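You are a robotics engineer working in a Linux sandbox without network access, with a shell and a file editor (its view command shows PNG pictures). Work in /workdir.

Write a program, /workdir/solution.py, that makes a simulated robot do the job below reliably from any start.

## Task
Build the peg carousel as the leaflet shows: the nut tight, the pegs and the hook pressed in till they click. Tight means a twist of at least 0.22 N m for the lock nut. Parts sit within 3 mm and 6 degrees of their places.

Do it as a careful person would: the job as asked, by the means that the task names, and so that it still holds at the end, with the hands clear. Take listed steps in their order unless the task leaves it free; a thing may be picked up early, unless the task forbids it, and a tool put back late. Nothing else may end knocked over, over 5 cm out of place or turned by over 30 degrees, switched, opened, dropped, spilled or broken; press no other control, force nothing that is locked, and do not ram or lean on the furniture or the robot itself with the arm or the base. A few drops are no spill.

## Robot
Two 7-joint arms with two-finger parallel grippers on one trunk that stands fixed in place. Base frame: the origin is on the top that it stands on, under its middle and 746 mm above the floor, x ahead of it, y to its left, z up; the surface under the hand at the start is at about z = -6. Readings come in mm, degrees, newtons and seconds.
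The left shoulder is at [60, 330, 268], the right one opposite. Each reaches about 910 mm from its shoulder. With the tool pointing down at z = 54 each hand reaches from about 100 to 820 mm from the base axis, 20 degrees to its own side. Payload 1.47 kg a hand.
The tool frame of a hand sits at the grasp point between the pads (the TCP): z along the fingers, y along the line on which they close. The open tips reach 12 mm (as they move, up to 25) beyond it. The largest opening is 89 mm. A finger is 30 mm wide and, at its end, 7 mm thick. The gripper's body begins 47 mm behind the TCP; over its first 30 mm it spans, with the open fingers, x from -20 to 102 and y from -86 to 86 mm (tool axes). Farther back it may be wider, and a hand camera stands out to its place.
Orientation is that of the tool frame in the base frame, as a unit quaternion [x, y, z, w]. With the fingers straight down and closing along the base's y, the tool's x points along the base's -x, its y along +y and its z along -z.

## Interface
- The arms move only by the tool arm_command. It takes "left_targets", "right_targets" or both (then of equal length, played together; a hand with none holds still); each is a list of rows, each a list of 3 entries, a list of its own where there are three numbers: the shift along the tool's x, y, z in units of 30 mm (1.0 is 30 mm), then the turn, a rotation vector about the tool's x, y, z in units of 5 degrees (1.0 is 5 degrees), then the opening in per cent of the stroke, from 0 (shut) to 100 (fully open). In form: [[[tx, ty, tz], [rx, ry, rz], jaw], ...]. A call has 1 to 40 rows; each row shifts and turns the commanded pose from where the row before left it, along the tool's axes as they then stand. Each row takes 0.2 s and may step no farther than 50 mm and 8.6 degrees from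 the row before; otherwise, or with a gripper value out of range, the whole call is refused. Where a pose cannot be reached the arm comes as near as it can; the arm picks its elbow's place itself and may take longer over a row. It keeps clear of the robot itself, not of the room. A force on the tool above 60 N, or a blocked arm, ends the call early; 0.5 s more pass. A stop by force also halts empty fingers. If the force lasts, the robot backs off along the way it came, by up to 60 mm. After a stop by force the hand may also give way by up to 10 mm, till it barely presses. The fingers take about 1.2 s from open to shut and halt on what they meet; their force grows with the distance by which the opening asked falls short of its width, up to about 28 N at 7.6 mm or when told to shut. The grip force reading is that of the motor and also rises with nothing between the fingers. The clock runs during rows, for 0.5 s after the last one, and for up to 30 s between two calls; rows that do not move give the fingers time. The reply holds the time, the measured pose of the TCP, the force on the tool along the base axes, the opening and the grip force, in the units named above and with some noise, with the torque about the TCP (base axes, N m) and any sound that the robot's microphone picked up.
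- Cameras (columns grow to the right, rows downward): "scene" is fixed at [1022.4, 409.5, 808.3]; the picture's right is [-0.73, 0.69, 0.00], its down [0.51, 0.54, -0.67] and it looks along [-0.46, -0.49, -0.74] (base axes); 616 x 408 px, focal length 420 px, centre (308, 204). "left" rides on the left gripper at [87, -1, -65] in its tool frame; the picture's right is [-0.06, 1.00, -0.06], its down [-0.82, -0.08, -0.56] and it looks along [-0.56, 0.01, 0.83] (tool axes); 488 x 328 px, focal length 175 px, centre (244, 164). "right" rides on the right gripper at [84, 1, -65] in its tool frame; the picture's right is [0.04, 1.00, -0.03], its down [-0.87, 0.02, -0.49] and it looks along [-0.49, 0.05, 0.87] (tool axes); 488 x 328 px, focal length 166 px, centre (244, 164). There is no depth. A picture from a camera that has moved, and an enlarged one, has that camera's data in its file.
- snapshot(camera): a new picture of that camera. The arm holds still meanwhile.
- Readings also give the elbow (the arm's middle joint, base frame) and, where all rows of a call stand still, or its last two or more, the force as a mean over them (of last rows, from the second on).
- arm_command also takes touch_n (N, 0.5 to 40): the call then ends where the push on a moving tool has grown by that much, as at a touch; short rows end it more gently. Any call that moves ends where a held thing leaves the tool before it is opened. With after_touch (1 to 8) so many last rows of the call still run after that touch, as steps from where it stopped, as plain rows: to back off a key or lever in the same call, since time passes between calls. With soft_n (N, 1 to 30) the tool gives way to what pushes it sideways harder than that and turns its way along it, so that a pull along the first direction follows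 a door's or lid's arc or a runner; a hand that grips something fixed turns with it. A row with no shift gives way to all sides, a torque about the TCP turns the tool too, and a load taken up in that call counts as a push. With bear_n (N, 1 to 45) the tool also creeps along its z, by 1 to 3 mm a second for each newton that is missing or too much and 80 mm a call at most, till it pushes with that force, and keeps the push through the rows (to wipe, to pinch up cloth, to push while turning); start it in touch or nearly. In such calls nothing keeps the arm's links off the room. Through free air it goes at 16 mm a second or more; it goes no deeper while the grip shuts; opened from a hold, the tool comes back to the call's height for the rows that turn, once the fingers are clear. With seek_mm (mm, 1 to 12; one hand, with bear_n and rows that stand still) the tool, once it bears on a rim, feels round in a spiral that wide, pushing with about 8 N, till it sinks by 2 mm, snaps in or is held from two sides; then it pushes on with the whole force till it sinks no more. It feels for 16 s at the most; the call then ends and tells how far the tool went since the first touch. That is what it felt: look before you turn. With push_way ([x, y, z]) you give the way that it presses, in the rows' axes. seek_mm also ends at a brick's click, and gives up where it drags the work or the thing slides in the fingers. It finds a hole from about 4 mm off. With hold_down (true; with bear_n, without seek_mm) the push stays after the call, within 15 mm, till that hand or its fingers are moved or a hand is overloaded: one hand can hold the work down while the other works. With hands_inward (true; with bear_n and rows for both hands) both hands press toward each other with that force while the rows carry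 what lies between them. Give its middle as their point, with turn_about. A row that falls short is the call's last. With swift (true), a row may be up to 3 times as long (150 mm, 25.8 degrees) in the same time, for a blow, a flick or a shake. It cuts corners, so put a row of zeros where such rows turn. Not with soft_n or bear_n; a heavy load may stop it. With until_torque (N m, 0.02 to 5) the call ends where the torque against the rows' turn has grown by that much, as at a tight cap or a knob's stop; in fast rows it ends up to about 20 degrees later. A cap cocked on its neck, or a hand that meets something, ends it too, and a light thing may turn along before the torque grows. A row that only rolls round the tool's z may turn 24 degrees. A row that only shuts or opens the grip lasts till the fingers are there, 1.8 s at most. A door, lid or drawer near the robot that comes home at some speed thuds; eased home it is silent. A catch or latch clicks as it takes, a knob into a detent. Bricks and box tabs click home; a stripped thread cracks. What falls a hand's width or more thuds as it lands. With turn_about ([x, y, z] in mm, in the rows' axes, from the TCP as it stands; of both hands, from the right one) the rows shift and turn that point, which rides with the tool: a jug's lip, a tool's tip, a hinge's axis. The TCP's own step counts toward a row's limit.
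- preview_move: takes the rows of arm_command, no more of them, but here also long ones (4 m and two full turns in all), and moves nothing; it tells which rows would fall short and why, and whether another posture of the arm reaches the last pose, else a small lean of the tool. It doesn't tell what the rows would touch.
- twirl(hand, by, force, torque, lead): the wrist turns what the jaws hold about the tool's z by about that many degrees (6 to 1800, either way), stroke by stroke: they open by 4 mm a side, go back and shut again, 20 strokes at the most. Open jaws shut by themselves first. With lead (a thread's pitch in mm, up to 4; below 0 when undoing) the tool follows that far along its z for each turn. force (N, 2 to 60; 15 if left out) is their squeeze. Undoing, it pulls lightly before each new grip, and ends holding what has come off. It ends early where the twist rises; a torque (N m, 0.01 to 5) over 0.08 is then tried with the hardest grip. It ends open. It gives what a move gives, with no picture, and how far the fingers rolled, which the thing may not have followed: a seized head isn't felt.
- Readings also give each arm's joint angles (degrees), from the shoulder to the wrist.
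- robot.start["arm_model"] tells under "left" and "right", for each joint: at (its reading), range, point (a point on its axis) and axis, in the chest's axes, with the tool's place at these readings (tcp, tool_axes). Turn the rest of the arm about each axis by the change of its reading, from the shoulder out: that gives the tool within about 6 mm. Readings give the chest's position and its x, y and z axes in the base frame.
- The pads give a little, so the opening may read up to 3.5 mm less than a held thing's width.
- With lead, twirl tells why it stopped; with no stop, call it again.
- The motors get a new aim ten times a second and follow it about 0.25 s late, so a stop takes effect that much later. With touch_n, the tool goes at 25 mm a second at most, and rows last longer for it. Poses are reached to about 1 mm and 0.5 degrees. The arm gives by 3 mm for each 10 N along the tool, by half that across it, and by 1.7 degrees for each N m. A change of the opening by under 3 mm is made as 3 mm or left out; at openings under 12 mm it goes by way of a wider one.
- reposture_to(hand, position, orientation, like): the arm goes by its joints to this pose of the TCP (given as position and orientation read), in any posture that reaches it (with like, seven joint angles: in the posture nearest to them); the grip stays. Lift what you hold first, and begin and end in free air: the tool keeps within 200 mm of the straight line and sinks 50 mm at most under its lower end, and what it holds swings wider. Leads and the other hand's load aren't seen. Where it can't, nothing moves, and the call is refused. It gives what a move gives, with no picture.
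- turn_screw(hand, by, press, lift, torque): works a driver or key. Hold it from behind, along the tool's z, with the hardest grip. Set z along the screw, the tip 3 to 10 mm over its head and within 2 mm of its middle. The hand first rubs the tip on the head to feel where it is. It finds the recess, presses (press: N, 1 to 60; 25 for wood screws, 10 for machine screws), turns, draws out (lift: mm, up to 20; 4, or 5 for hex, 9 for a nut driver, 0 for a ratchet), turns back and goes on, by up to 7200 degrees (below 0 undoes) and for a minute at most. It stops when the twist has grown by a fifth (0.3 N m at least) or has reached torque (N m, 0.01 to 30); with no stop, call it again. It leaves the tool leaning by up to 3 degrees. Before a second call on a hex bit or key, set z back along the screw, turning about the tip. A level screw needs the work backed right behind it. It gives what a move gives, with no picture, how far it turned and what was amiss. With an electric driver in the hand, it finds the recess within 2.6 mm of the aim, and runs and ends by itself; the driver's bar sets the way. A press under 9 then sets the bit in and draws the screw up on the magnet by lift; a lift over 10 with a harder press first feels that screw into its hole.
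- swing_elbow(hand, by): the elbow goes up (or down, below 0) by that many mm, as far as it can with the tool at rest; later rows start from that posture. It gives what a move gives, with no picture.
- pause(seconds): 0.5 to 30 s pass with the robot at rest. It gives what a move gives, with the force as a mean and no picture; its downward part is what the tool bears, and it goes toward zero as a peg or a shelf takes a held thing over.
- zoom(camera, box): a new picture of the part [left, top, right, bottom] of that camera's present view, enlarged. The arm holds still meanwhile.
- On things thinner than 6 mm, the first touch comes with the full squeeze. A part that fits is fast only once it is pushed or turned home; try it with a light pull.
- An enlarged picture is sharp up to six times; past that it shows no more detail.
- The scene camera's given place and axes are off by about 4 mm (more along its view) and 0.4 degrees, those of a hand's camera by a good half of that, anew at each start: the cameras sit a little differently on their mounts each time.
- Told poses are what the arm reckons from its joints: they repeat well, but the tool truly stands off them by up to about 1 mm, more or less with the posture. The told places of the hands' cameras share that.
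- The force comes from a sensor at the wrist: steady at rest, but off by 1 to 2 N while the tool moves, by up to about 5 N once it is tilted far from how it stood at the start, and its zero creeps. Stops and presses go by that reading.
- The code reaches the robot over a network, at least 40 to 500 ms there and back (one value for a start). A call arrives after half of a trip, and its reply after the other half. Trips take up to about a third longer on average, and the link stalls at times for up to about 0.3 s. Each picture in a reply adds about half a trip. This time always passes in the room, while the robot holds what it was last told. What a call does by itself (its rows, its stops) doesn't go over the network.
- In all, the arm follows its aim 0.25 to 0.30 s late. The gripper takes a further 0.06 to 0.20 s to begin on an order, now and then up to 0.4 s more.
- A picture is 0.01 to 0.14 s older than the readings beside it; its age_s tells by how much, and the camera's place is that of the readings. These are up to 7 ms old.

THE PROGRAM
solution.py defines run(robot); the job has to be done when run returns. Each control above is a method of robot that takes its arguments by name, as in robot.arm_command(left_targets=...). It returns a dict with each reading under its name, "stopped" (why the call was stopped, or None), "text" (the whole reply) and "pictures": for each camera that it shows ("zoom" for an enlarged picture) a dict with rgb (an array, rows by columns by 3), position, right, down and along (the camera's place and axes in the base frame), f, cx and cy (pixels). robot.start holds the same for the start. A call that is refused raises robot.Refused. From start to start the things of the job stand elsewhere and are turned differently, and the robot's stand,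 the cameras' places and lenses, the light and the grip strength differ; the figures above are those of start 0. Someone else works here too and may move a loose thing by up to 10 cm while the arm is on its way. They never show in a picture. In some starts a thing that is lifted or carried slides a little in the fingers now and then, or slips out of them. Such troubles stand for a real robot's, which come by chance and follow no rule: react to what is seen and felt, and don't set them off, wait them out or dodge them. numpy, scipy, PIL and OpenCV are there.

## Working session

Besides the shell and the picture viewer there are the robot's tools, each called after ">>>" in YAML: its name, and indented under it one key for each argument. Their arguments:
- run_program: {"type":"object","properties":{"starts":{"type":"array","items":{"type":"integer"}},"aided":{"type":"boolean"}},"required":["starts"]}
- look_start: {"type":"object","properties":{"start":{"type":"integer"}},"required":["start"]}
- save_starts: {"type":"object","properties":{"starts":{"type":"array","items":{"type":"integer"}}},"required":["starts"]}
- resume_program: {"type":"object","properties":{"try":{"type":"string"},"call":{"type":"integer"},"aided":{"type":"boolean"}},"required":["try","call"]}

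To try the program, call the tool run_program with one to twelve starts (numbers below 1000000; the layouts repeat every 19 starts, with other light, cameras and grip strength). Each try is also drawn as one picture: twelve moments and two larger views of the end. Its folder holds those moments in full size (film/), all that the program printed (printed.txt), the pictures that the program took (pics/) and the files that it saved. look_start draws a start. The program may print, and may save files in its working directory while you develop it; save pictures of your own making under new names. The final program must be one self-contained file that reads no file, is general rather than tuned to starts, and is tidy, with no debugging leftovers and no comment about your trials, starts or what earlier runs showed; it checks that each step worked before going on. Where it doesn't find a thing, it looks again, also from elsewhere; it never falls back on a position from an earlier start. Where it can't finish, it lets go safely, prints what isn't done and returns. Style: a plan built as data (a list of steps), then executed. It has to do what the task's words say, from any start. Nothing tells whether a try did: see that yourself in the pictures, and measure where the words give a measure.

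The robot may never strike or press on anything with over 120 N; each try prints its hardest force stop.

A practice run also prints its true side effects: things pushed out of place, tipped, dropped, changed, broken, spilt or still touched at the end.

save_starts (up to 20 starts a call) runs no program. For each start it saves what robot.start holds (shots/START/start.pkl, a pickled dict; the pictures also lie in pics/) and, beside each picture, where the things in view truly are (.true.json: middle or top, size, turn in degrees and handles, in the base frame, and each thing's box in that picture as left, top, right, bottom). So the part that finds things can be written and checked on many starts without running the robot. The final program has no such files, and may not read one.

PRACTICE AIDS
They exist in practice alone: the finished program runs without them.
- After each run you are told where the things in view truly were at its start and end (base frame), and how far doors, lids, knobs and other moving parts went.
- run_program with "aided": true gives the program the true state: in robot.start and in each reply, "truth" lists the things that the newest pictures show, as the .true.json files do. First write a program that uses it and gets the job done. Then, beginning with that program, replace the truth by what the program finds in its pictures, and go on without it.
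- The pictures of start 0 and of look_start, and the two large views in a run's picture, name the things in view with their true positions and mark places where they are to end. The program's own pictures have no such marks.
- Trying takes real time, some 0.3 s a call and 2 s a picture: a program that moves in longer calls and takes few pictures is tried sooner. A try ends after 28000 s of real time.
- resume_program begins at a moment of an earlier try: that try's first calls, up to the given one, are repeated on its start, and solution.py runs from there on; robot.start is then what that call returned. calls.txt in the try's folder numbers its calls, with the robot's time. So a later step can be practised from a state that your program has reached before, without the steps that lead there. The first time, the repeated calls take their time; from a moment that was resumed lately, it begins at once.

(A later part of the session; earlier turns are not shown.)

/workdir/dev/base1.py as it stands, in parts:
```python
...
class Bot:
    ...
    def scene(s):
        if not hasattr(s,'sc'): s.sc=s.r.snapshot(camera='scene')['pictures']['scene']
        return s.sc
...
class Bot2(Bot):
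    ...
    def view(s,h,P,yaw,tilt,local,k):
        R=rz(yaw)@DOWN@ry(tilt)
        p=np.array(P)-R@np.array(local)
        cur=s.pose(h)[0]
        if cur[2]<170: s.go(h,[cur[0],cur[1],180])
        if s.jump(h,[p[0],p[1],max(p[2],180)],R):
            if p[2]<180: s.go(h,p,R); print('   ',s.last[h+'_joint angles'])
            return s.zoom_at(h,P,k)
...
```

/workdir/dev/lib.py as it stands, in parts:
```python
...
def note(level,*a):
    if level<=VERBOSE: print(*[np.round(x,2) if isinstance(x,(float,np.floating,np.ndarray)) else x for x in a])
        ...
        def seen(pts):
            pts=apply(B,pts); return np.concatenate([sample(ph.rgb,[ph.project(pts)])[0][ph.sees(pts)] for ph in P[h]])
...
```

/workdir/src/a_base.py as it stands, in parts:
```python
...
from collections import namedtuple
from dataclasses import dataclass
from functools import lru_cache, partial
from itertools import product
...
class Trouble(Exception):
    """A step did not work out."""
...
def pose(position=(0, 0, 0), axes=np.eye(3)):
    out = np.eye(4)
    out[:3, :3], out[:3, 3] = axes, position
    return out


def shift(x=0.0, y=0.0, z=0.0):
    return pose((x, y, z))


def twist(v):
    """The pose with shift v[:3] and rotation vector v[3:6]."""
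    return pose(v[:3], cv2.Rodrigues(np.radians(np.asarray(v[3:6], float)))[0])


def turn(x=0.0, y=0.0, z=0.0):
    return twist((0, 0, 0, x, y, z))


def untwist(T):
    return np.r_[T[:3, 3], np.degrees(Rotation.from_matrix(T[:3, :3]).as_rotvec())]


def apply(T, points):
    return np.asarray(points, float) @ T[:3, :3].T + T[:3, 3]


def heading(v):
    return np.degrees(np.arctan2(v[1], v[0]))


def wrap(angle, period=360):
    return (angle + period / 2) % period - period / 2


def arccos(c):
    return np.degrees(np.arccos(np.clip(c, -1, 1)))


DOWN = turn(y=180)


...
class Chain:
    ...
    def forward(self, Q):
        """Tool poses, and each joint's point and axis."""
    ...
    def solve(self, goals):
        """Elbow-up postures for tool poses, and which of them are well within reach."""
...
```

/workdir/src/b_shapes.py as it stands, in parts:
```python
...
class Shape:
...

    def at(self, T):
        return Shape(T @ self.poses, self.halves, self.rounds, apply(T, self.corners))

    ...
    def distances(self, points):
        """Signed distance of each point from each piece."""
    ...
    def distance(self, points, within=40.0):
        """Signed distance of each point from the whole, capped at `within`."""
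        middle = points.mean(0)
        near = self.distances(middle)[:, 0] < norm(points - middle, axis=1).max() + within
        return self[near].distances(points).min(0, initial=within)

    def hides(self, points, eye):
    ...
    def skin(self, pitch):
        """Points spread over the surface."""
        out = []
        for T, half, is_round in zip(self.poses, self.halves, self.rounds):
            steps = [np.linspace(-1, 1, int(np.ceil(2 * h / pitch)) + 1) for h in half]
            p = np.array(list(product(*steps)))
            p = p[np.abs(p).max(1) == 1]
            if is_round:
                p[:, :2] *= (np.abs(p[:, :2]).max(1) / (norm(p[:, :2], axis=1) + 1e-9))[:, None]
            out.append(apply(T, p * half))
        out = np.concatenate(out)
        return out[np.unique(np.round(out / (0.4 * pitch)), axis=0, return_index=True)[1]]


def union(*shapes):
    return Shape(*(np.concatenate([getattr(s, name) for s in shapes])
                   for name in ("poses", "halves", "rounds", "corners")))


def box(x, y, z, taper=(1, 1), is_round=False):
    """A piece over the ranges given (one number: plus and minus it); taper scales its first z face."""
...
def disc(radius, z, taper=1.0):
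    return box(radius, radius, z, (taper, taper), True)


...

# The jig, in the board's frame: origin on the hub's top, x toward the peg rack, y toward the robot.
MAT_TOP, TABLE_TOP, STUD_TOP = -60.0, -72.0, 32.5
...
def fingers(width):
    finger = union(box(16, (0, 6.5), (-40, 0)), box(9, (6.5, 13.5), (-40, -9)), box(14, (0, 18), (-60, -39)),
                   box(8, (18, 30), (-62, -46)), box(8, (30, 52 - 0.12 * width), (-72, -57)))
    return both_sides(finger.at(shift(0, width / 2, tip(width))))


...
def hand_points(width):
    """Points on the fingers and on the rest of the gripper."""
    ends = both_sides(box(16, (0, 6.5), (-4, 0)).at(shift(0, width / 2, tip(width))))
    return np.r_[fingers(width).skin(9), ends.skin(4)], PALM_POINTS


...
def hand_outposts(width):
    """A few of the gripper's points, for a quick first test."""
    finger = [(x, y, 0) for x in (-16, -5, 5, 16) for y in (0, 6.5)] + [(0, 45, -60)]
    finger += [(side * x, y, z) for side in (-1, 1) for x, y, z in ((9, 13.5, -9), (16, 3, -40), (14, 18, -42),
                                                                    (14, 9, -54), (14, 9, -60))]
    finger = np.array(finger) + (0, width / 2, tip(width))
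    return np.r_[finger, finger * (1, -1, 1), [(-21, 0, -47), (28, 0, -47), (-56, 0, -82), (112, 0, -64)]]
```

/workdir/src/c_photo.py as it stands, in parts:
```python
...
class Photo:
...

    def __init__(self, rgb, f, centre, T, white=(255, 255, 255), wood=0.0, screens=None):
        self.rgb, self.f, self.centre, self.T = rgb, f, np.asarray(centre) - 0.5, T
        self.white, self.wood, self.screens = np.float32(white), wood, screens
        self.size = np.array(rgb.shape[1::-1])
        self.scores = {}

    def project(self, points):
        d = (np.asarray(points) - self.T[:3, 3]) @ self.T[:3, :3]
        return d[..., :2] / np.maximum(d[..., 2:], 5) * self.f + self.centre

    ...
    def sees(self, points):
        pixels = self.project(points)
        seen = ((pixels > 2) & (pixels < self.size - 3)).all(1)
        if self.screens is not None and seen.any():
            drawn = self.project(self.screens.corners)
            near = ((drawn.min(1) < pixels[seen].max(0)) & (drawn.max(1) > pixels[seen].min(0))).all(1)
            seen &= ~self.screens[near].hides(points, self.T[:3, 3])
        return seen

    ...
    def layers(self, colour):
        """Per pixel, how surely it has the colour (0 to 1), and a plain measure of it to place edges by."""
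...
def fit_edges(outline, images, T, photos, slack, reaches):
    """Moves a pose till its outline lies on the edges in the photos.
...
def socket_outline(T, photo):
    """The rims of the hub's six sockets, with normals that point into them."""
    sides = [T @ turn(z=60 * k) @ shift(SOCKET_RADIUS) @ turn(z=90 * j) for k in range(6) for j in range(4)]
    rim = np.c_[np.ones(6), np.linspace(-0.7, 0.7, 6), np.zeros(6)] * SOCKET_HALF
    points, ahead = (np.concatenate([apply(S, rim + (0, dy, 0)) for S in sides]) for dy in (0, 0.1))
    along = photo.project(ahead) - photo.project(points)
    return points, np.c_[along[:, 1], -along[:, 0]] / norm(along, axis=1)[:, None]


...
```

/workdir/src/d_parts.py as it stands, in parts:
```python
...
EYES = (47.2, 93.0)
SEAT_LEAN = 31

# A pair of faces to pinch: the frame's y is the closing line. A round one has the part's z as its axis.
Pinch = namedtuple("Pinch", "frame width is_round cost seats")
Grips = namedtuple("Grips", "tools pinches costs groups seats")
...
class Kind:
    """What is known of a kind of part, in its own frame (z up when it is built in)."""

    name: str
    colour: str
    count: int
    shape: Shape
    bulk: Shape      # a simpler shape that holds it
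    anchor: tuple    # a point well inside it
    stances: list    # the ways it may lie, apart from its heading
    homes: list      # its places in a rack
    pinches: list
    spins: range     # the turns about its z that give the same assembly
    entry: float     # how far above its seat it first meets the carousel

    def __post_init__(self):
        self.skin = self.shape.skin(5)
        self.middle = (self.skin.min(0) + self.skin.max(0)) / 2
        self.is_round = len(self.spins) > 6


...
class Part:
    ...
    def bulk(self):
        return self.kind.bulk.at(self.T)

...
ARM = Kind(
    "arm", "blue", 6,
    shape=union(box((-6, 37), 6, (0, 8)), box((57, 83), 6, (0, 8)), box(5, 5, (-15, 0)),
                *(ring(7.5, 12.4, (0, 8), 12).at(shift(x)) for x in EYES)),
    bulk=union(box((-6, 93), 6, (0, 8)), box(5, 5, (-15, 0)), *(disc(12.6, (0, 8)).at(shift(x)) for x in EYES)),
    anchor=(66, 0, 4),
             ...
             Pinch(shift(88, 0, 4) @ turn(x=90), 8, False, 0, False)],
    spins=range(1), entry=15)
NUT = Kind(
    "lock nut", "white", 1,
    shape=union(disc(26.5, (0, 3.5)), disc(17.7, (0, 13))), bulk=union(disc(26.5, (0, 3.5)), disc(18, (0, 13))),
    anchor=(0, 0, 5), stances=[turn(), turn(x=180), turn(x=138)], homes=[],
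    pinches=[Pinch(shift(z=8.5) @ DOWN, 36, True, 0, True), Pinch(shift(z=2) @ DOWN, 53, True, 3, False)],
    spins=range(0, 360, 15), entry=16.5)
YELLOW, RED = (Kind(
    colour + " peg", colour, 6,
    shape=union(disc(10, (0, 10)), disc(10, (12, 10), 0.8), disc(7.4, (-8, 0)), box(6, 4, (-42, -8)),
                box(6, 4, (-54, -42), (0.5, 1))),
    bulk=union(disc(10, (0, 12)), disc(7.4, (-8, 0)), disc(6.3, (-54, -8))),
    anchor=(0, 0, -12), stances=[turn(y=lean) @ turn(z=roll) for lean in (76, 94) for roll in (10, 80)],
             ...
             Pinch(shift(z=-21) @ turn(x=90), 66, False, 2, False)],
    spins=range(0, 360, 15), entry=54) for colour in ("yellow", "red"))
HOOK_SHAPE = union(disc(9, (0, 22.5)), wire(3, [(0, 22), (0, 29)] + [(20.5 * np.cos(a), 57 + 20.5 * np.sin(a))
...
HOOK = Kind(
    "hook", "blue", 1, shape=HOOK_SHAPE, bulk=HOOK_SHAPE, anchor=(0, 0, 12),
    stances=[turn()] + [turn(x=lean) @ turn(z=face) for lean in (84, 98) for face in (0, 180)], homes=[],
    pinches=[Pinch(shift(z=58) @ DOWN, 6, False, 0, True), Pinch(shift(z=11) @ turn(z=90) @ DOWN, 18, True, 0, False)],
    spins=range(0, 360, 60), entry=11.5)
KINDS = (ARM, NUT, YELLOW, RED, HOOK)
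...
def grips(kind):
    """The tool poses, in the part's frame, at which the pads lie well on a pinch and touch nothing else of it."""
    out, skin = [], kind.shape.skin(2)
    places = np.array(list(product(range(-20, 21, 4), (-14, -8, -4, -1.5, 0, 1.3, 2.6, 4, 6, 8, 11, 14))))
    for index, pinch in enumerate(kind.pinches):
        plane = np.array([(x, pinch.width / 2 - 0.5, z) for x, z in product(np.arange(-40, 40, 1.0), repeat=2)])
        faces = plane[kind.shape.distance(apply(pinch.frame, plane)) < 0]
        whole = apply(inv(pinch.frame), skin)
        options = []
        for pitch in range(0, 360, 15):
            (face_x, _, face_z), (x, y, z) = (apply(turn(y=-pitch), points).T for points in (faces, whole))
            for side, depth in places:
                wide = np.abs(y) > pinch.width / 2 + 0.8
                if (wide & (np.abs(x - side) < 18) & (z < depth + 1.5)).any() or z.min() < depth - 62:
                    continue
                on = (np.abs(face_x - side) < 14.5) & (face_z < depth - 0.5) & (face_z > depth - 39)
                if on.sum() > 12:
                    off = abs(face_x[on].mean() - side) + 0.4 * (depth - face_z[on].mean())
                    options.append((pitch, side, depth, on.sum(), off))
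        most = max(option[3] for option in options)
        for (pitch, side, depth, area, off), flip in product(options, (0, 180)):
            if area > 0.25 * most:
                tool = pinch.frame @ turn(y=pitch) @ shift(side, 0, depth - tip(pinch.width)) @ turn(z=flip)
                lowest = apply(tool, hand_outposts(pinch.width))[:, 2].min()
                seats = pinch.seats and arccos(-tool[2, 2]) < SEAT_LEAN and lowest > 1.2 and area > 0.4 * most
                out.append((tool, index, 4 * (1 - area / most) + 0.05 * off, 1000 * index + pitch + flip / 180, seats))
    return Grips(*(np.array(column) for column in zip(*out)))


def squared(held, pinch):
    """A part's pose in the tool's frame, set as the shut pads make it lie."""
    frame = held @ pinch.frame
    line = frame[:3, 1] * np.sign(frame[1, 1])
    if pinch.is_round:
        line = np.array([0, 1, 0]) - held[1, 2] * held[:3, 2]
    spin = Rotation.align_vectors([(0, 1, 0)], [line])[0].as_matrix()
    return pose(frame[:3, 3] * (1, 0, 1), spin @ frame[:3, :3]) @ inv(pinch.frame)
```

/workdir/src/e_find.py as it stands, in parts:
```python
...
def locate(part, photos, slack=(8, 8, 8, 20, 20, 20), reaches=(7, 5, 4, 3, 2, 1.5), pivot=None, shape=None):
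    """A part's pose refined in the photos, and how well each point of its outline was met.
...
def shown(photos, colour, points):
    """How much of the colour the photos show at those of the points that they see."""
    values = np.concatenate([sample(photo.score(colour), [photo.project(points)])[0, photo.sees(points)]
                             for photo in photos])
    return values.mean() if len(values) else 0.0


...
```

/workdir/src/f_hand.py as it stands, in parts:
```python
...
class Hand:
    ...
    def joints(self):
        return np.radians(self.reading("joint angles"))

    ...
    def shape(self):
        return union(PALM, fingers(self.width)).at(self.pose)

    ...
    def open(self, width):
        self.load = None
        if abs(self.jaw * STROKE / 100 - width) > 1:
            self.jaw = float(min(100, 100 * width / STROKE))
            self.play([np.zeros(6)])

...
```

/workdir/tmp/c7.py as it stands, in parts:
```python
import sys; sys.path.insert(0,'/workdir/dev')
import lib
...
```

```bash
cd /workdir && python - <<'E'
s=open('src/c_photo.py').read()
s=s.replace('''    def project(self, points):
        d = (np.asarray''','''    def behind(self, shape):
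        """The same photo, with one more thing that may stand in its view."""
        twin = copy(self)
        twin.screens = union(self.screens, shape)
        return twin

    def project(self, points):
        d = (np.asarray''')
s=s.replace("wood=0.0, screens=None):","wood=0.0, screens=NOTHING):").replace("if self.screens is not None and seen.any():","if seen.any():")
s=s.replace('''    along = photo.project(ahead) - photo.project(points)
    return points, np.c_[along[:, 1], -along[:, 0]] / norm(along, axis=1)[:, None]
''','''    along, seen = photo.project(ahead) - photo.project(points), photo.sees(points)
    return points[seen], (np.c_[along[:, 1], -along[:, 0]] / norm(along, axis=1)[:, None])[seen]
''')
open('src/c_photo.py','w').write(s)
s=open('src/a_base.py').read()
s=s.replace("from dataclasses","from copy import copy\nfrom dataclasses")
s=s.replace('''DOWN = turn(y=180)
''','''def line(a, b, pitch):
    """Poses on the straight way from one pose to another, both included."""
    way = untwist(inv(a) @ b)
    return np.array([a @ twist(way * t) for t in np.linspace(0, 1, int(norm(way * (1, 1, 1, 2, 2, 2)) / pitch) + 2)])


def lattice(*axes):
    return np.array(list(product(*axes)), float)


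DOWN = turn(y=180)
''')
open('src/a_base.py','w').write(s)
s=open('src/b_shapes.py').read()
s=s.replace('''# The jig, in the board's''','''NOTHING = box(0, 0, 0)[:0]

# The jig, in the board's''')
s=s.replace('''        middle = points.mean(0)
        near = self.distances(middle)[:, 0] < norm(points - middle, axis=1).max() + within
        return self[near].distances(points).min(0, initial=within)
''','''        flat = np.reshape(points, (-1, 3))
        out = np.empty(len(flat))
        for k in range(0, len(flat), 1500):
            some = flat[k:k + 1500]
            near = ((self.bounds[0] < some.max(0) + within) & (self.bounds[1] > some.min(0) - within)).all(1)
            out[k:k + 1500] = self[near].distances(some).min(0, initial=within)
        return out.reshape(np.shape(points)[:-1])

    def clearance(self, poses, points, within=20.0):
        """For each pose, how near the points come to the shape when they are set there."""
        poses = np.reshape(poses, (-1, 4, 4))
        return self.distance(points @ poses[:, :3, :3].transpose(0, 2, 1) + poses[:, None, :3, 3], within).min(1)
''')
s=s.replace('''    def at(self, T):''','''    @cached_property
    def bounds(self):
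        return self.corners.min(1), self.corners.max(1)

    def at(self, T):''')
s=s.replace("p = np.array(list(product(*steps)))","p = lattice(*steps)")
open('src/b_shapes.py','w').write(s)
s=open('src/a_base.py').read()
s=s.replace("from functools import lru_cache","from functools import cached_property, lru_cache")
open('src/a_base.py','w').write(s)
E
export OMP_NUM_THREADS=1 OPENBLAS_NUM_THREADS=1; cat > tmp/g1.py <<'E'
import sys; sys.path.insert(0,'/workdir/dev')
from lib import *
for k in KINDS:
    t=time.time(); g=grips(k)
    print(k.name,len(g.tools),g.seats.sum(),'%.1fs'%(time.time()-t),len(k.skin),{i:sorted(set((g.groups[g.pinches==i]%1000).astype(int)//15*15)) for i in set(g.pinches)}.__repr__().replace('np.int64',''),sorted(set((g.groups[g.seats]).astype(int).tolist())))
print([len(x) for x in hand_points(20)],len(hand_outposts(20)))
E
python tmp/g1.py | tr -d '()'
```

```text
arm 9824 16 0.5s 491 {0: [0, 15, 30, 150, 165, 180, 195, 210, 225, 240, 255, 270, 285, 300, 315, 330, 345], 1: [0, 15, 30, 45, 60, 75, 90, 105, 120, 135, 150, 165, 180, 195, 330, 345], 2: [0, 15, 30, 45, 60, 75, 90, 105, 120, 135, 150, 165, 180, 195, 210, 225, 240, 255, 270, 285, 300, 315, 330, 345], 3: [0, 15, 30, 45, 135, 150, 165, 180, 195, 210, 225, 240, 255, 270, 285, 300, 315, 330, 345]} [0, 1]
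lock nut 2936 62 0.2s 486 {0: [0, 15, 30, 60, 75, 90, 270, 285, 300, 330, 345], 1: [0, 15, 30, 45, 60, 75, 90, 105, 120, 135, 150, 165, 180, 195, 210, 225, 240, 255, 270, 285, 300, 315, 330, 345]} [0, 1, 15, 16, 30, 31, 330, 331, 345, 346]
yellow peg 8612 74 0.4s 251 {0: [0, 15, 30, 45, 60, 75, 90, 105, 120, 135, 150, 165, 180, 195, 210, 225, 240, 255, 270, 285, 300, 315, 330, 345], 1: [30, 45, 60, 75, 90, 105, 120, 135, 150, 165, 180, 195, 210, 225, 240, 255, 270, 285, 300, 315, 330], 2: [0, 15, 30, 45, 60, 75, 90, 105, 120, 135, 150, 165, 180, 195, 210, 225, 240, 255, 270, 285, 300, 315, 330, 345]} [0, 1, 15, 16, 30, 31, 330, 331, 345, 346]
red peg 8612 74 0.4s 251 {0: [0, 15, 30, 45, 60, 75, 90, 105, 120, 135, 150, 165, 180, 195, 210, 225, 240, 255, 270, 285, 300, 315, 330, 345], 1: [30, 45, 60, 75, 90, 105, 120, 135, 150, 165, 180, 195, 210, 225, 240, 255, 270, 285, 300, 315, 330], 2: [0, 15, 30, 45, 60, 75, 90, 105, 120, 135, 150, 165, 180, 195, 210, 225, 240, 255, 270, 285, 300, 315, 330, 345]} [0, 1, 15, 16, 30, 31, 330, 331, 345, 346]
hook 6238 1162 0.3s 402 {0: [0, 15, 30, 45, 60, 75, 90, 105, 120, 135, 150, 195, 210, 225, 240, 255, 270, 285, 300, 315, 330, 345], 1: [30, 45, 60, 75, 90, 105, 120, 135, 150, 165, 180, 195, 210, 225, 240, 255, 270, 285, 300, 315, 330]} [0, 1, 15, 16, 30, 31, 330, 331, 345, 346]
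[458, 416] 42
```

```bash
cd /workdir && python - <<'E'
s=open('src/d_parts.py').read()
s=s.replace("SEAT_LEAN = 31\n","")
s=s.replace('''    entry: float     # how far above its seat it first meets the carousel
''','''    entry: float     # how far above its seat it first meets the carousel
    bed: Shape       # what it sits on there
    lean: float      # how far the tool may lean while it seats it
''')
s=s.replace("spins=range(1), entry=15)","spins=range(1), entry=15, bed=JIG.at(shift(-SOCKET_RADIUS)), lean=30)")
s=s.replace("spins=range(0, 360, 15), entry=16.5)","spins=range(0, 360, 15), entry=16.5, bed=disc(60, (-20, 0)), lean=30)")
s=s.replace("spins=range(0, 360, 15), entry=54)","spins=range(0, 360, 15), entry=54, bed=disc(14, (-20, 0)), lean=45)")
s=s.replace("spins=range(0, 360, 60), entry=11.5)","spins=range(0, 360, 180), entry=11.5, bed=disc(60, (-20, 0)), lean=30)")
s=s.replace("Pinch(shift(z=58) @ DOWN, 6","Pinch(shift(z=50) @ DOWN, 6")
old=s[s.index("        most = max(option[3]"):s.index("def squared")]
new='''        most = max(option[3] for option in options)
        for (pitch, side, depth, area, off), flip in product(options, (0, 180)):
            if area > 0.25 * most:
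                tool = pinch.frame @ turn(y=pitch) @ shift(side, 0, depth - tip(pinch.width)) @ turn(z=flip)
                seats = (pinch.seats and abs(wrap(pitch)) <= kind.lean and area > 0.4 * most
                         and kind.bed.clearance(tool, hand_outposts(pinch.width))[0] > 1.2)
                out.append((tool, index, 4 * (1 - area / most) + 0.05 * off, 1000 * index + pitch + flip / 180, seats))
    return Grips(*(np.array(column) for column in zip(*out)))


'''
s=s.replace(old,new)
s=s.replace("np.array(list(product(range(-20, 21, 4), (-14, -8, -4, -1.5, 0, 1.3, 2.6, 4, 6, 8, 11, 14))))","lattice(range(-20, 21, 4), (-14, -8, -4, -1.5, 0, 1.3, 2.6, 4, 6, 8, 11, 14))")
s=s.replace("np.array([(x, pinch.width / 2 - 0.5, z) for x, z in product(np.arange(-40, 40, 1.0), repeat=2)])","lattice(range(-40, 40), [pinch.width / 2 - 0.5], range(-40, 40))")
open('src/d_parts.py','w').write(s)
E
cat > src/g_scene.py <<'E'


# ---------------------------------------------------------------- what is where

class Scene:
    """The board and the things round it, the loose parts, and the parts built in by (kind, spoke)."""

    def __init__(self, board):
        self.board = self.hub = board
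        self.jig = union(GROUND, JIG).at(board)
        self.furniture = None
        self.loose, self.built = [], {}

    @property
    def solids(self):
        """What is not a part. Until the leaflet has been seen, the room behind the board is kept clear."""
        unknown = [LEAFLET.at(self.board @ shift(x, 160, TABLE_TOP)) for x in (-110, 110)]
        return union(self.jig, *(self.furniture or unknown))

    @property
    def parts(self):
        return self.loose + list(self.built.values())

    @property
    def arms(self):
        return {spoke: part for (kind, spoke), part in self.built.items() if kind is ARM}

    def things(self, *but):
        return union(self.solids, *(part.bulk for part in self.parts if part not in but))

    def seat(self, kind, spoke):
        """The pose in which a part is let go on the carousel."""
        if kind is ARM:
            return self.hub @ turn(z=60 * spoke) @ shift(SOCKET_RADIUS)
        if kind in (NUT, HOOK):
            return self.hub @ shift(z=THREAD_START if kind is NUT else NUT_HOME + 13)
        return self.arms[spoke].T @ shift(EYES[kind is RED], 0, 8)

    def refit(self, part, photos, **options):
        """A part's pose in these photos, or None if they do not show it near where it was."""
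        others = self.things(part)
        T, met = locate(part, [photo.behind(others) for photo in photos], **options)
        note(2, 'refit', part.kind.name, met.mean(), len(met), untwist(inv(part.T) @ T))
        return T if met.mean() > 0.55 and len(met) > 30 else None

    def inspect(self, photos):
        """Follows the carousel, which may turn in its cup, and the arms, which have play in their sockets."""
        arms, before = self.arms, self.hub
        if arms:
            bars = np.concatenate([apply(arm.T, lattice((25, 35, 62, 70, 78), (-4, 4), [8])) for arm in arms.values()])
            turns = [self.hub @ turn(z=angle) for angle in sorted(range(-28, 29, 4), key=abs)]
            scores = [shown(photos, "blue", apply(T @ inv(before), bars)) for T in turns]
            self.hub = turns[np.argmax(scores) if max(scores) > scores[0] + 0.15 else 0]
        if len(arms) < ARM.count:
            things = union(self.jig, *(arm.bulk.at(self.hub @ inv(before)) for arm in arms.values()))
            T, met = fit_edges(socket_outline, [photo.layers("white") for photo in photos], self.hub,
                               [photo.behind(things) for photo in photos], (1, 1, 0.1, 0.01, 0.01, 4), (3, 2, 1, 0.7))
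            note(2, 'hub', met.mean(), len(met), untwist(inv(self.hub) @ T))
            self.hub = T if met.mean() > 0.55 and len(met) > 30 else self.hub
        for part in self.built.values():
            part.T = self.hub @ inv(before) @ part.T
        for arm in arms.values():
            T = self.refit(arm, photos, slack=(0.7, 0.7, 0.05, 0.01, 0.01, 2), reaches=(5, 3, 2, 1), pivot=arm.T)
            arm.T = arm.T if T is None else T
        if len(arms) == ARM.count:
            tenons = apply(inv(self.hub), [arms[spoke].T[:3, 3] for spoke in range(6)])
            middle = tenons.mean(0) * (1, 1, 0)
            self.hub = self.hub @ pose(middle) @ turn(z=wrap(heading((tenons - middle).T), 60).mean())
        for (kind, spoke), part in self.built.items():
            if kind in (YELLOW, RED):
                part.T = self.seat(kind, spoke)
E
cat > src/h_plan.py <<'E'


# ---------------------------------------------------------------- planning grips and ways

# way: the poses from free air to the tool's pose; exit: those that lead back to free air.
Reach = namedtuple("Reach", "cost hand part pinch opening way exit")

MOST_TILT = 66
HANDOVER_COST = 4


def cheapest(costs, groups, each=1):
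    """Indices by rising cost, with at most so many from each group."""
    order = np.lexsort((costs, groups))
    order = order[np.arange(len(order)) - np.searchsorted(groups[order], groups[order]) < each]
    return order[np.argsort(costs[order])]


def nearness(gap, wanted):
    """A cost that grows from 0 to 1 as a gap shrinks below what is wanted."""
    return np.maximum(1 - gap / wanted, 0)


def room(obstacles, tools, width, load=None):
    """For each tool pose, how near the gripper and its load come to the obstacles."""
    points, palm = hand_points(width)
    points = points if load is None else np.r_[points, load.skin]
    return np.minimum(obstacles.clearance(tools, points), obstacles.clearance(tools, palm, 25) - 5)


class Planner:
    """Chooses grips, postures and ways that are clear of all that the scene holds."""

    def __init__(self, scene, hands):
        self.scene, self.hands = scene, hands

    def other(self, hand):
        return self.hands[hand is self.hands[0]]

    def obstacles(self, hand, *but):
        return union(self.scene.things(*but), self.other(hand).shape)

    def route(self, hand, goal):
        """Two poses, above the hand and above the goal, between which the arm can swing by its joints."""
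        obstacles, here = self.obstacles(hand), hand.pose
        for level, pull in product(self.scene.board[2, 3] + np.array([-99, 90, 150, 220, 300]), (0, 0.15, 0.3)):
            ends = [pose((hand.shoulder - T[:3, 3]) * (pull, pull, 0) * (level > T[2, 3]))
                    @ shift(z=max(level - T[2, 3], 0)) @ T for T in (here, goal)]
            Q, reached = hand.chain.solve(ends)
            if np.allclose(ends[0], here):
                Q[0], reached[0] = hand.joints, True
            if not reached.all():
                continue
            swing = np.linspace(*Q, int(np.abs((Q[1] - Q[0]) * (20, 20, 10, 15, 8, 8, 4)).max()) + 3)
            path = np.r_[line(here, ends[0], 20), hand.chain.forward(swing)[0][1:-1], line(ends[1], goal, 20)]
            gaps = room(obstacles, path, hand.width, hand.load)
            gone = np.r_[0, np.cumsum(norm(np.diff(path[:, :3] * (60, 60, 60, 1), axis=0), axis=(1, 2)))]
            wanted = np.minimum(gaps[0] + 0.05 * gone, gaps[-1] + 0.05 * (gone[-1] - gone)).clip(max=16) - 2
            if (gaps > wanted).all() and hand.arm_room(obstacles, swing).min() > 0:
                return ends, Q[1]
        raise Trouble(f"the {hand.side} arm has no free way")

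    def vantage(self, hand, points, distance, earlier):
        """The tool pose whose camera best shows what the earlier photos show little of, or from one side only."""
        things, middle = self.scene.things(), points.mean(0)
        screens = things[things.distances(points).min(1) > -1]
        angles = lattice(range(0, 360, 30), (12, 30, 45, 58), (0, 90, 180, 270), (14, 35))
        tools = np.array([hand.facing(middle, distance, *some) for some in angles])
        obstacles = self.obstacles(hand)
        costs = hand.effort(tools, obstacles) + angles[:, 1] / 20
        usable = np.flatnonzero((costs < 9) & (obstacles.clearance(tools, hand_outposts(hand.width), 50) > 45))
        usable = usable[cheapest(costs[usable], usable // 8, 2)]
        if len(usable) == 0:
            raise Trouble(f"the {hand.side} hand has no place to look from")
        worth = np.array([hand.view(tools[k]).behind(screens).sees(points) for k in usable], float)
        sights = (tools[usable] @ hand.mount)[:, :3, 3] - middle
        for photo in earlier:
            sight = photo.T[:3, 3] - middle
            apart = arccos(sights @ sight / distance / norm(sight))
            worth *= np.where(photo.behind(screens).sees(points), 0.05 + 0.45 * (apart[:, None] / 60).clip(max=1), 1)
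        return tools[usable[np.argmax(np.log(worth.sum(1) + 1e-9) - 0.08 * costs[usable])]]

    def seating(self, hand, load, seat):
        """The pose of the part at its seat in which this hand best brings it there, if there is one."""
        places = np.array([seat @ turn(z=spin) for spin in load.kind.spins])
        tools, obstacles = places @ inv(load.T), self.scene.things()
        costs = np.maximum(*(hand.effort(shift(z=z) @ tools, obstacles) for z in (0, load.kind.entry + 30)))
        gaps = np.minimum(*(room(obstacles, tools, load.pinch.width + extra) for extra in (0, RELEASE)))
        costs += np.where(gaps > 0.3, 2 * nearness(gaps, 4), np.inf)
        return places[costs.argmin()] if np.isfinite(costs.min()) else None

    def meeting(self, giver, load, seat):
        """Where the giver holds its load out, and the other hand's reach for a grip that can seat it."""
        taker, kind, table = self.other(giver), load.kind, grips(load.kind)
        body = union(PALM, fingers(load.pinch.width), fingers(load.pinch.width + OPENINGS[0]))
        frames = [load.T @ turn(z=spin) for spin in (range(0, 180, 30) if kind.is_round else [0])]
        frame, grip = lattice(range(len(frames)), np.flatnonzero(table.seats)).astype(int).T
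        tools = np.array(frames)[frame] @ table.tools[grip]
        opening = kind.pinches[0].width + OPENINGS[0]
        gaps = body.clearance(tools, hand_outposts(opening))
        costs = table.costs[grip] + arccos(-table.tools[grip, 2, 2]) / 20 + 3 * nearness(gaps, 8) + 99 * (gaps < 2)
        tried = 0
        for k in cheapest(costs, 10000 * frame + table.groups[grip])[:30]:
            taken = Part(kind, inv(table.tools[grip[k]]), kind.pinches[0])
            path = line(tools[k] @ shift(z=-STANDOFF), tools[k], 12)
            if room(body, path, opening).min() < 2 or room(body, tools[k], taken.pinch.width)[0] < 2:
                continue
            tried += 1
            if tried < 9 and self.seating(taker, taken, seat) is not None:
                place = self.meeting_place(giver, load, path)
                if place is not None:
                    return place, Reach(costs[k], taker, taken, taken.pinch, opening, place @ path[[0, -1]], [])
        return None

    def meeting_place(self, giver, load, path):
        """A pose of the giver, low and beside the carousel, at which the taker can follow a path in its frame."""
        taker, board, things = self.other(giver), self.scene.board, self.scene.things()
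        across = Rotation.align_vectors([(0, giver.sign, 0)], [path[0, :3, 2] - (0, 0, 1)])[0].as_matrix()
        turns = np.array([turn(z=yaw) @ turn(x=tilt) @ turn(y=roll) @ pose(axes=across)
                          for yaw, tilt, roll in product((-50, -25, 0, 25, 50), (-25, 0, 25), range(0, 360, 20))])
        turns = turns[(turns[:, 2, 2] < 0.2) & ((turns @ path[0])[:, 2, 2] < 0.2)]
        spots = lattice((-160, 160), (-90, 0), (20, 70, 130))
        places = np.concatenate([pose(spot) @ turns for spot in apply(board, spots)])
        costs = giver.effort(places, things) + (places[:, 2, 3] - board[2, 3]) / 80
        for hand, T in ((taker, path[0]), (taker, path[-1]), (giver, shift(z=-STANDOFF))):
            best = np.argsort(costs)[:len(costs) // 2]
            places, costs = places[best], costs[best] + hand.effort(places[best] @ T, things) / 2
        for place in places[np.argsort(costs)[:np.isfinite(costs).sum()]]:
            if (room(things, [place, place @ shift(z=-STANDOFF)], 50, load).min() > 15
                    and room(things, place @ path[[0, -1]], 50).min() > 15):
                return place
        return None

    def reaches(self, hand, part, direct):
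        """The ways in which a hand can take a part up, best first; with direct, only grips fit to seat it."""
        kind, table, obstacles = part.kind, grips(part.kind), self.scene.things(part)
        spins = [0]
        if kind.is_round:
            lying = heading(part.T[2]) + np.array([0, -12, 12, -25, 25, -40, 40])
            spins = lying if abs(part.T[2, 2]) < 0.9 else range(0, 180, 15)
        frames = np.array([part.T @ turn(z=spin) for spin in spins])
        steep = -frames[:, 2, :3] @ table.tools[:, :3, 2].T
        frame, grip = np.nonzero((arccos(steep) < MOST_TILT) & (table.seats | (not direct)))
        tools, groups = frames[frame] @ table.tools[grip], 10000 * frame + table.groups[grip]
        near = obstacles[obstacles.distances(part.middle)[:, 0] < 160]
        gaps = np.zeros(len(tools))
        for index, pinch in enumerate(kind.pinches):
            for points in (hand_outposts(pinch.width)[:8:3], hand_outposts(pinch.width + OPENINGS[-1])):
                some = (table.pinches[grip] == index) & (gaps >= 0)
                gaps[some] = near.clearance(tools[some], points, 6) - 1
        free = np.flatnonzero(gaps > 0)
        costs = table.costs[grip] + arccos(steep[frame, grip]) / 30 + 2 * nearness(gaps, 3)
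        free = free[cheapest(costs[free], groups[free], 3)]
        costs[free] += hand.effort(tools[free], obstacles)
        for k in sorted(free[np.isfinite(costs[free])], key=costs.__getitem__)[:60]:
            load = Part(kind, inv(table.tools[grip[k]]), kind.pinches[table.pinches[grip[k]]])
            found = self.ways(hand, tools[k], load, obstacles)
            if found:
                yield Reach(costs[k], hand, load, load.pinch, *found)

    def ways(self, hand, tool, load, obstacles):
        """The opening, the way in and the way out for a grip, if it has them."""
        width, back = load.pinch.width, -tool[:3, 2]
        skin = apply(tool, load.skin)
        holders = obstacles.distances(skin).min(1) < -3.5
        outward = [back * (1, 1, 0), (tool[:3, 3] - skin.mean(0)) * (1, 1, 0)]
        steps = [[70 * back], [(0, 0, 70)]] + [[far * way / norm(way) + (0, 0, z) for z in (5, 70)]
                                              for far in (20, 45, 80) for way in outward if norm(way) > 0.1]
        ways = [np.array([tool] + [pose(step) @ tool for step in way]) for way in steps]

        def is_free(way, things, opening, load=None):
            path = np.concatenate([line(a, b, 7)[1:] for a, b in zip(way, way[1:])])
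            return (room(things, path, opening).min() > 0.7
                    and (load is None or things[~holders].clearance(path, load.skin).min() > -1.5)
                    and np.isfinite(hand.effort(way, obstacles)).all())

        for opening in (min(width + extra, int(STROKE)) for extra in OPENINGS):
            if room(obstacles, tool, opening)[0] > 0.9 and room(obstacles, tool, width)[0] > 0.9:
                around = union(obstacles, load.bulk.at(tool))
                way_in = next((way for way in ways if is_free(way, around, opening)), None)
                exits = [] if way_in is None else ways[1:2] if holders.any() else ways[1::-1] + ways[2:]
                way_out = next((way for way in exits if is_free(way, obstacles, width, load)), None)
                if way_out is not None:
                    return opening, way_in[::-1], way_out[1:]
        return None

    def pick(self, part, seat):
        """The best reach for a part: to seat it with the same hand, else with the other, else to lay it elsewhere."""
        hands = sorted(self.hands, key=lambda hand: -hand.sign * apply(inv(self.scene.board), part.middle)[0])
        fallback = None
        for hand in hands:
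            general = list(islice(self.reaches(hand, part, False), 4))
            if not general:
                continue
            fallback = fallback or general[0]
            if seat is None:
                break
            for reach in islice(self.reaches(hand, part, True), 25):
                if reach.cost > general[0].cost + HANDOVER_COST:
                    break
                if self.seating(hand, reach.part, seat) is not None:
                    return reach
            for reach in general:
                if self.meeting(hand, reach.part, seat):
                    return reach
        return fallback

    def resting(self, hand, load):
        """A tool pose that lays the load on a free spot of the mat."""
        kind, board, things = load.kind, self.scene.board, self.scene.things()
        lays = []
        for stance, spin in product(kind.stances, kind.spins if kind.is_round else [0]):
            T = stance @ turn(z=spin) @ pose(-kind.middle)
            tool = shift(z=MAT_TOP - apply(T, kind.skin)[:, 2].min()) @ T @ inv(load.T)
            drop = max(1 - GROUND.clearance(tool, hand_outposts(load.pinch.width))[0], 0)
            cost = drop + apply(tool, load.middle)[2] + arccos(-tool[2, 2]) / 15
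            lays.append((cost, shift(z=drop) @ tool))
        spots = lattice(range(-270, 291, 20), range(-100, 101, 20), [0])
        free = things[len(GROUND.poses):].distance(apply(board, spots + (0, 0, MAT_TOP + 15)), 80)
        free = np.minimum(free, JIG.distance(spots, 80))
        spots, free = spots[np.argsort(-free)[:40]], -np.sort(-free)[:40]
        for _, lay in sorted(lays, key=lambda item: item[0])[:3]:
            tools = np.array([board @ pose(spot) @ turn(z=yaw) @ lay for spot in spots for yaw in range(0, 360, 30)])
            gaps = things[len(GROUND.poses):].clearance(tools, np.r_[load.skin[::4], hand_outposts(50)], 30)
            costs = hand.effort(tools, things) - np.repeat(free, 12) / 20 - gaps / 5
            for k in np.argsort(costs)[:10]:
                path = line(shift(z=4) @ tools[k], shift(z=70) @ tools[k], 10)
                if np.isfinite(costs[k]) and room(things, path, load.pinch.width + RELEASE, load).min() > 2:
                    return tools[k]
        raise Trouble(f"there is no free spot for the {kind.name}")
E
```

```text
(no output)
```

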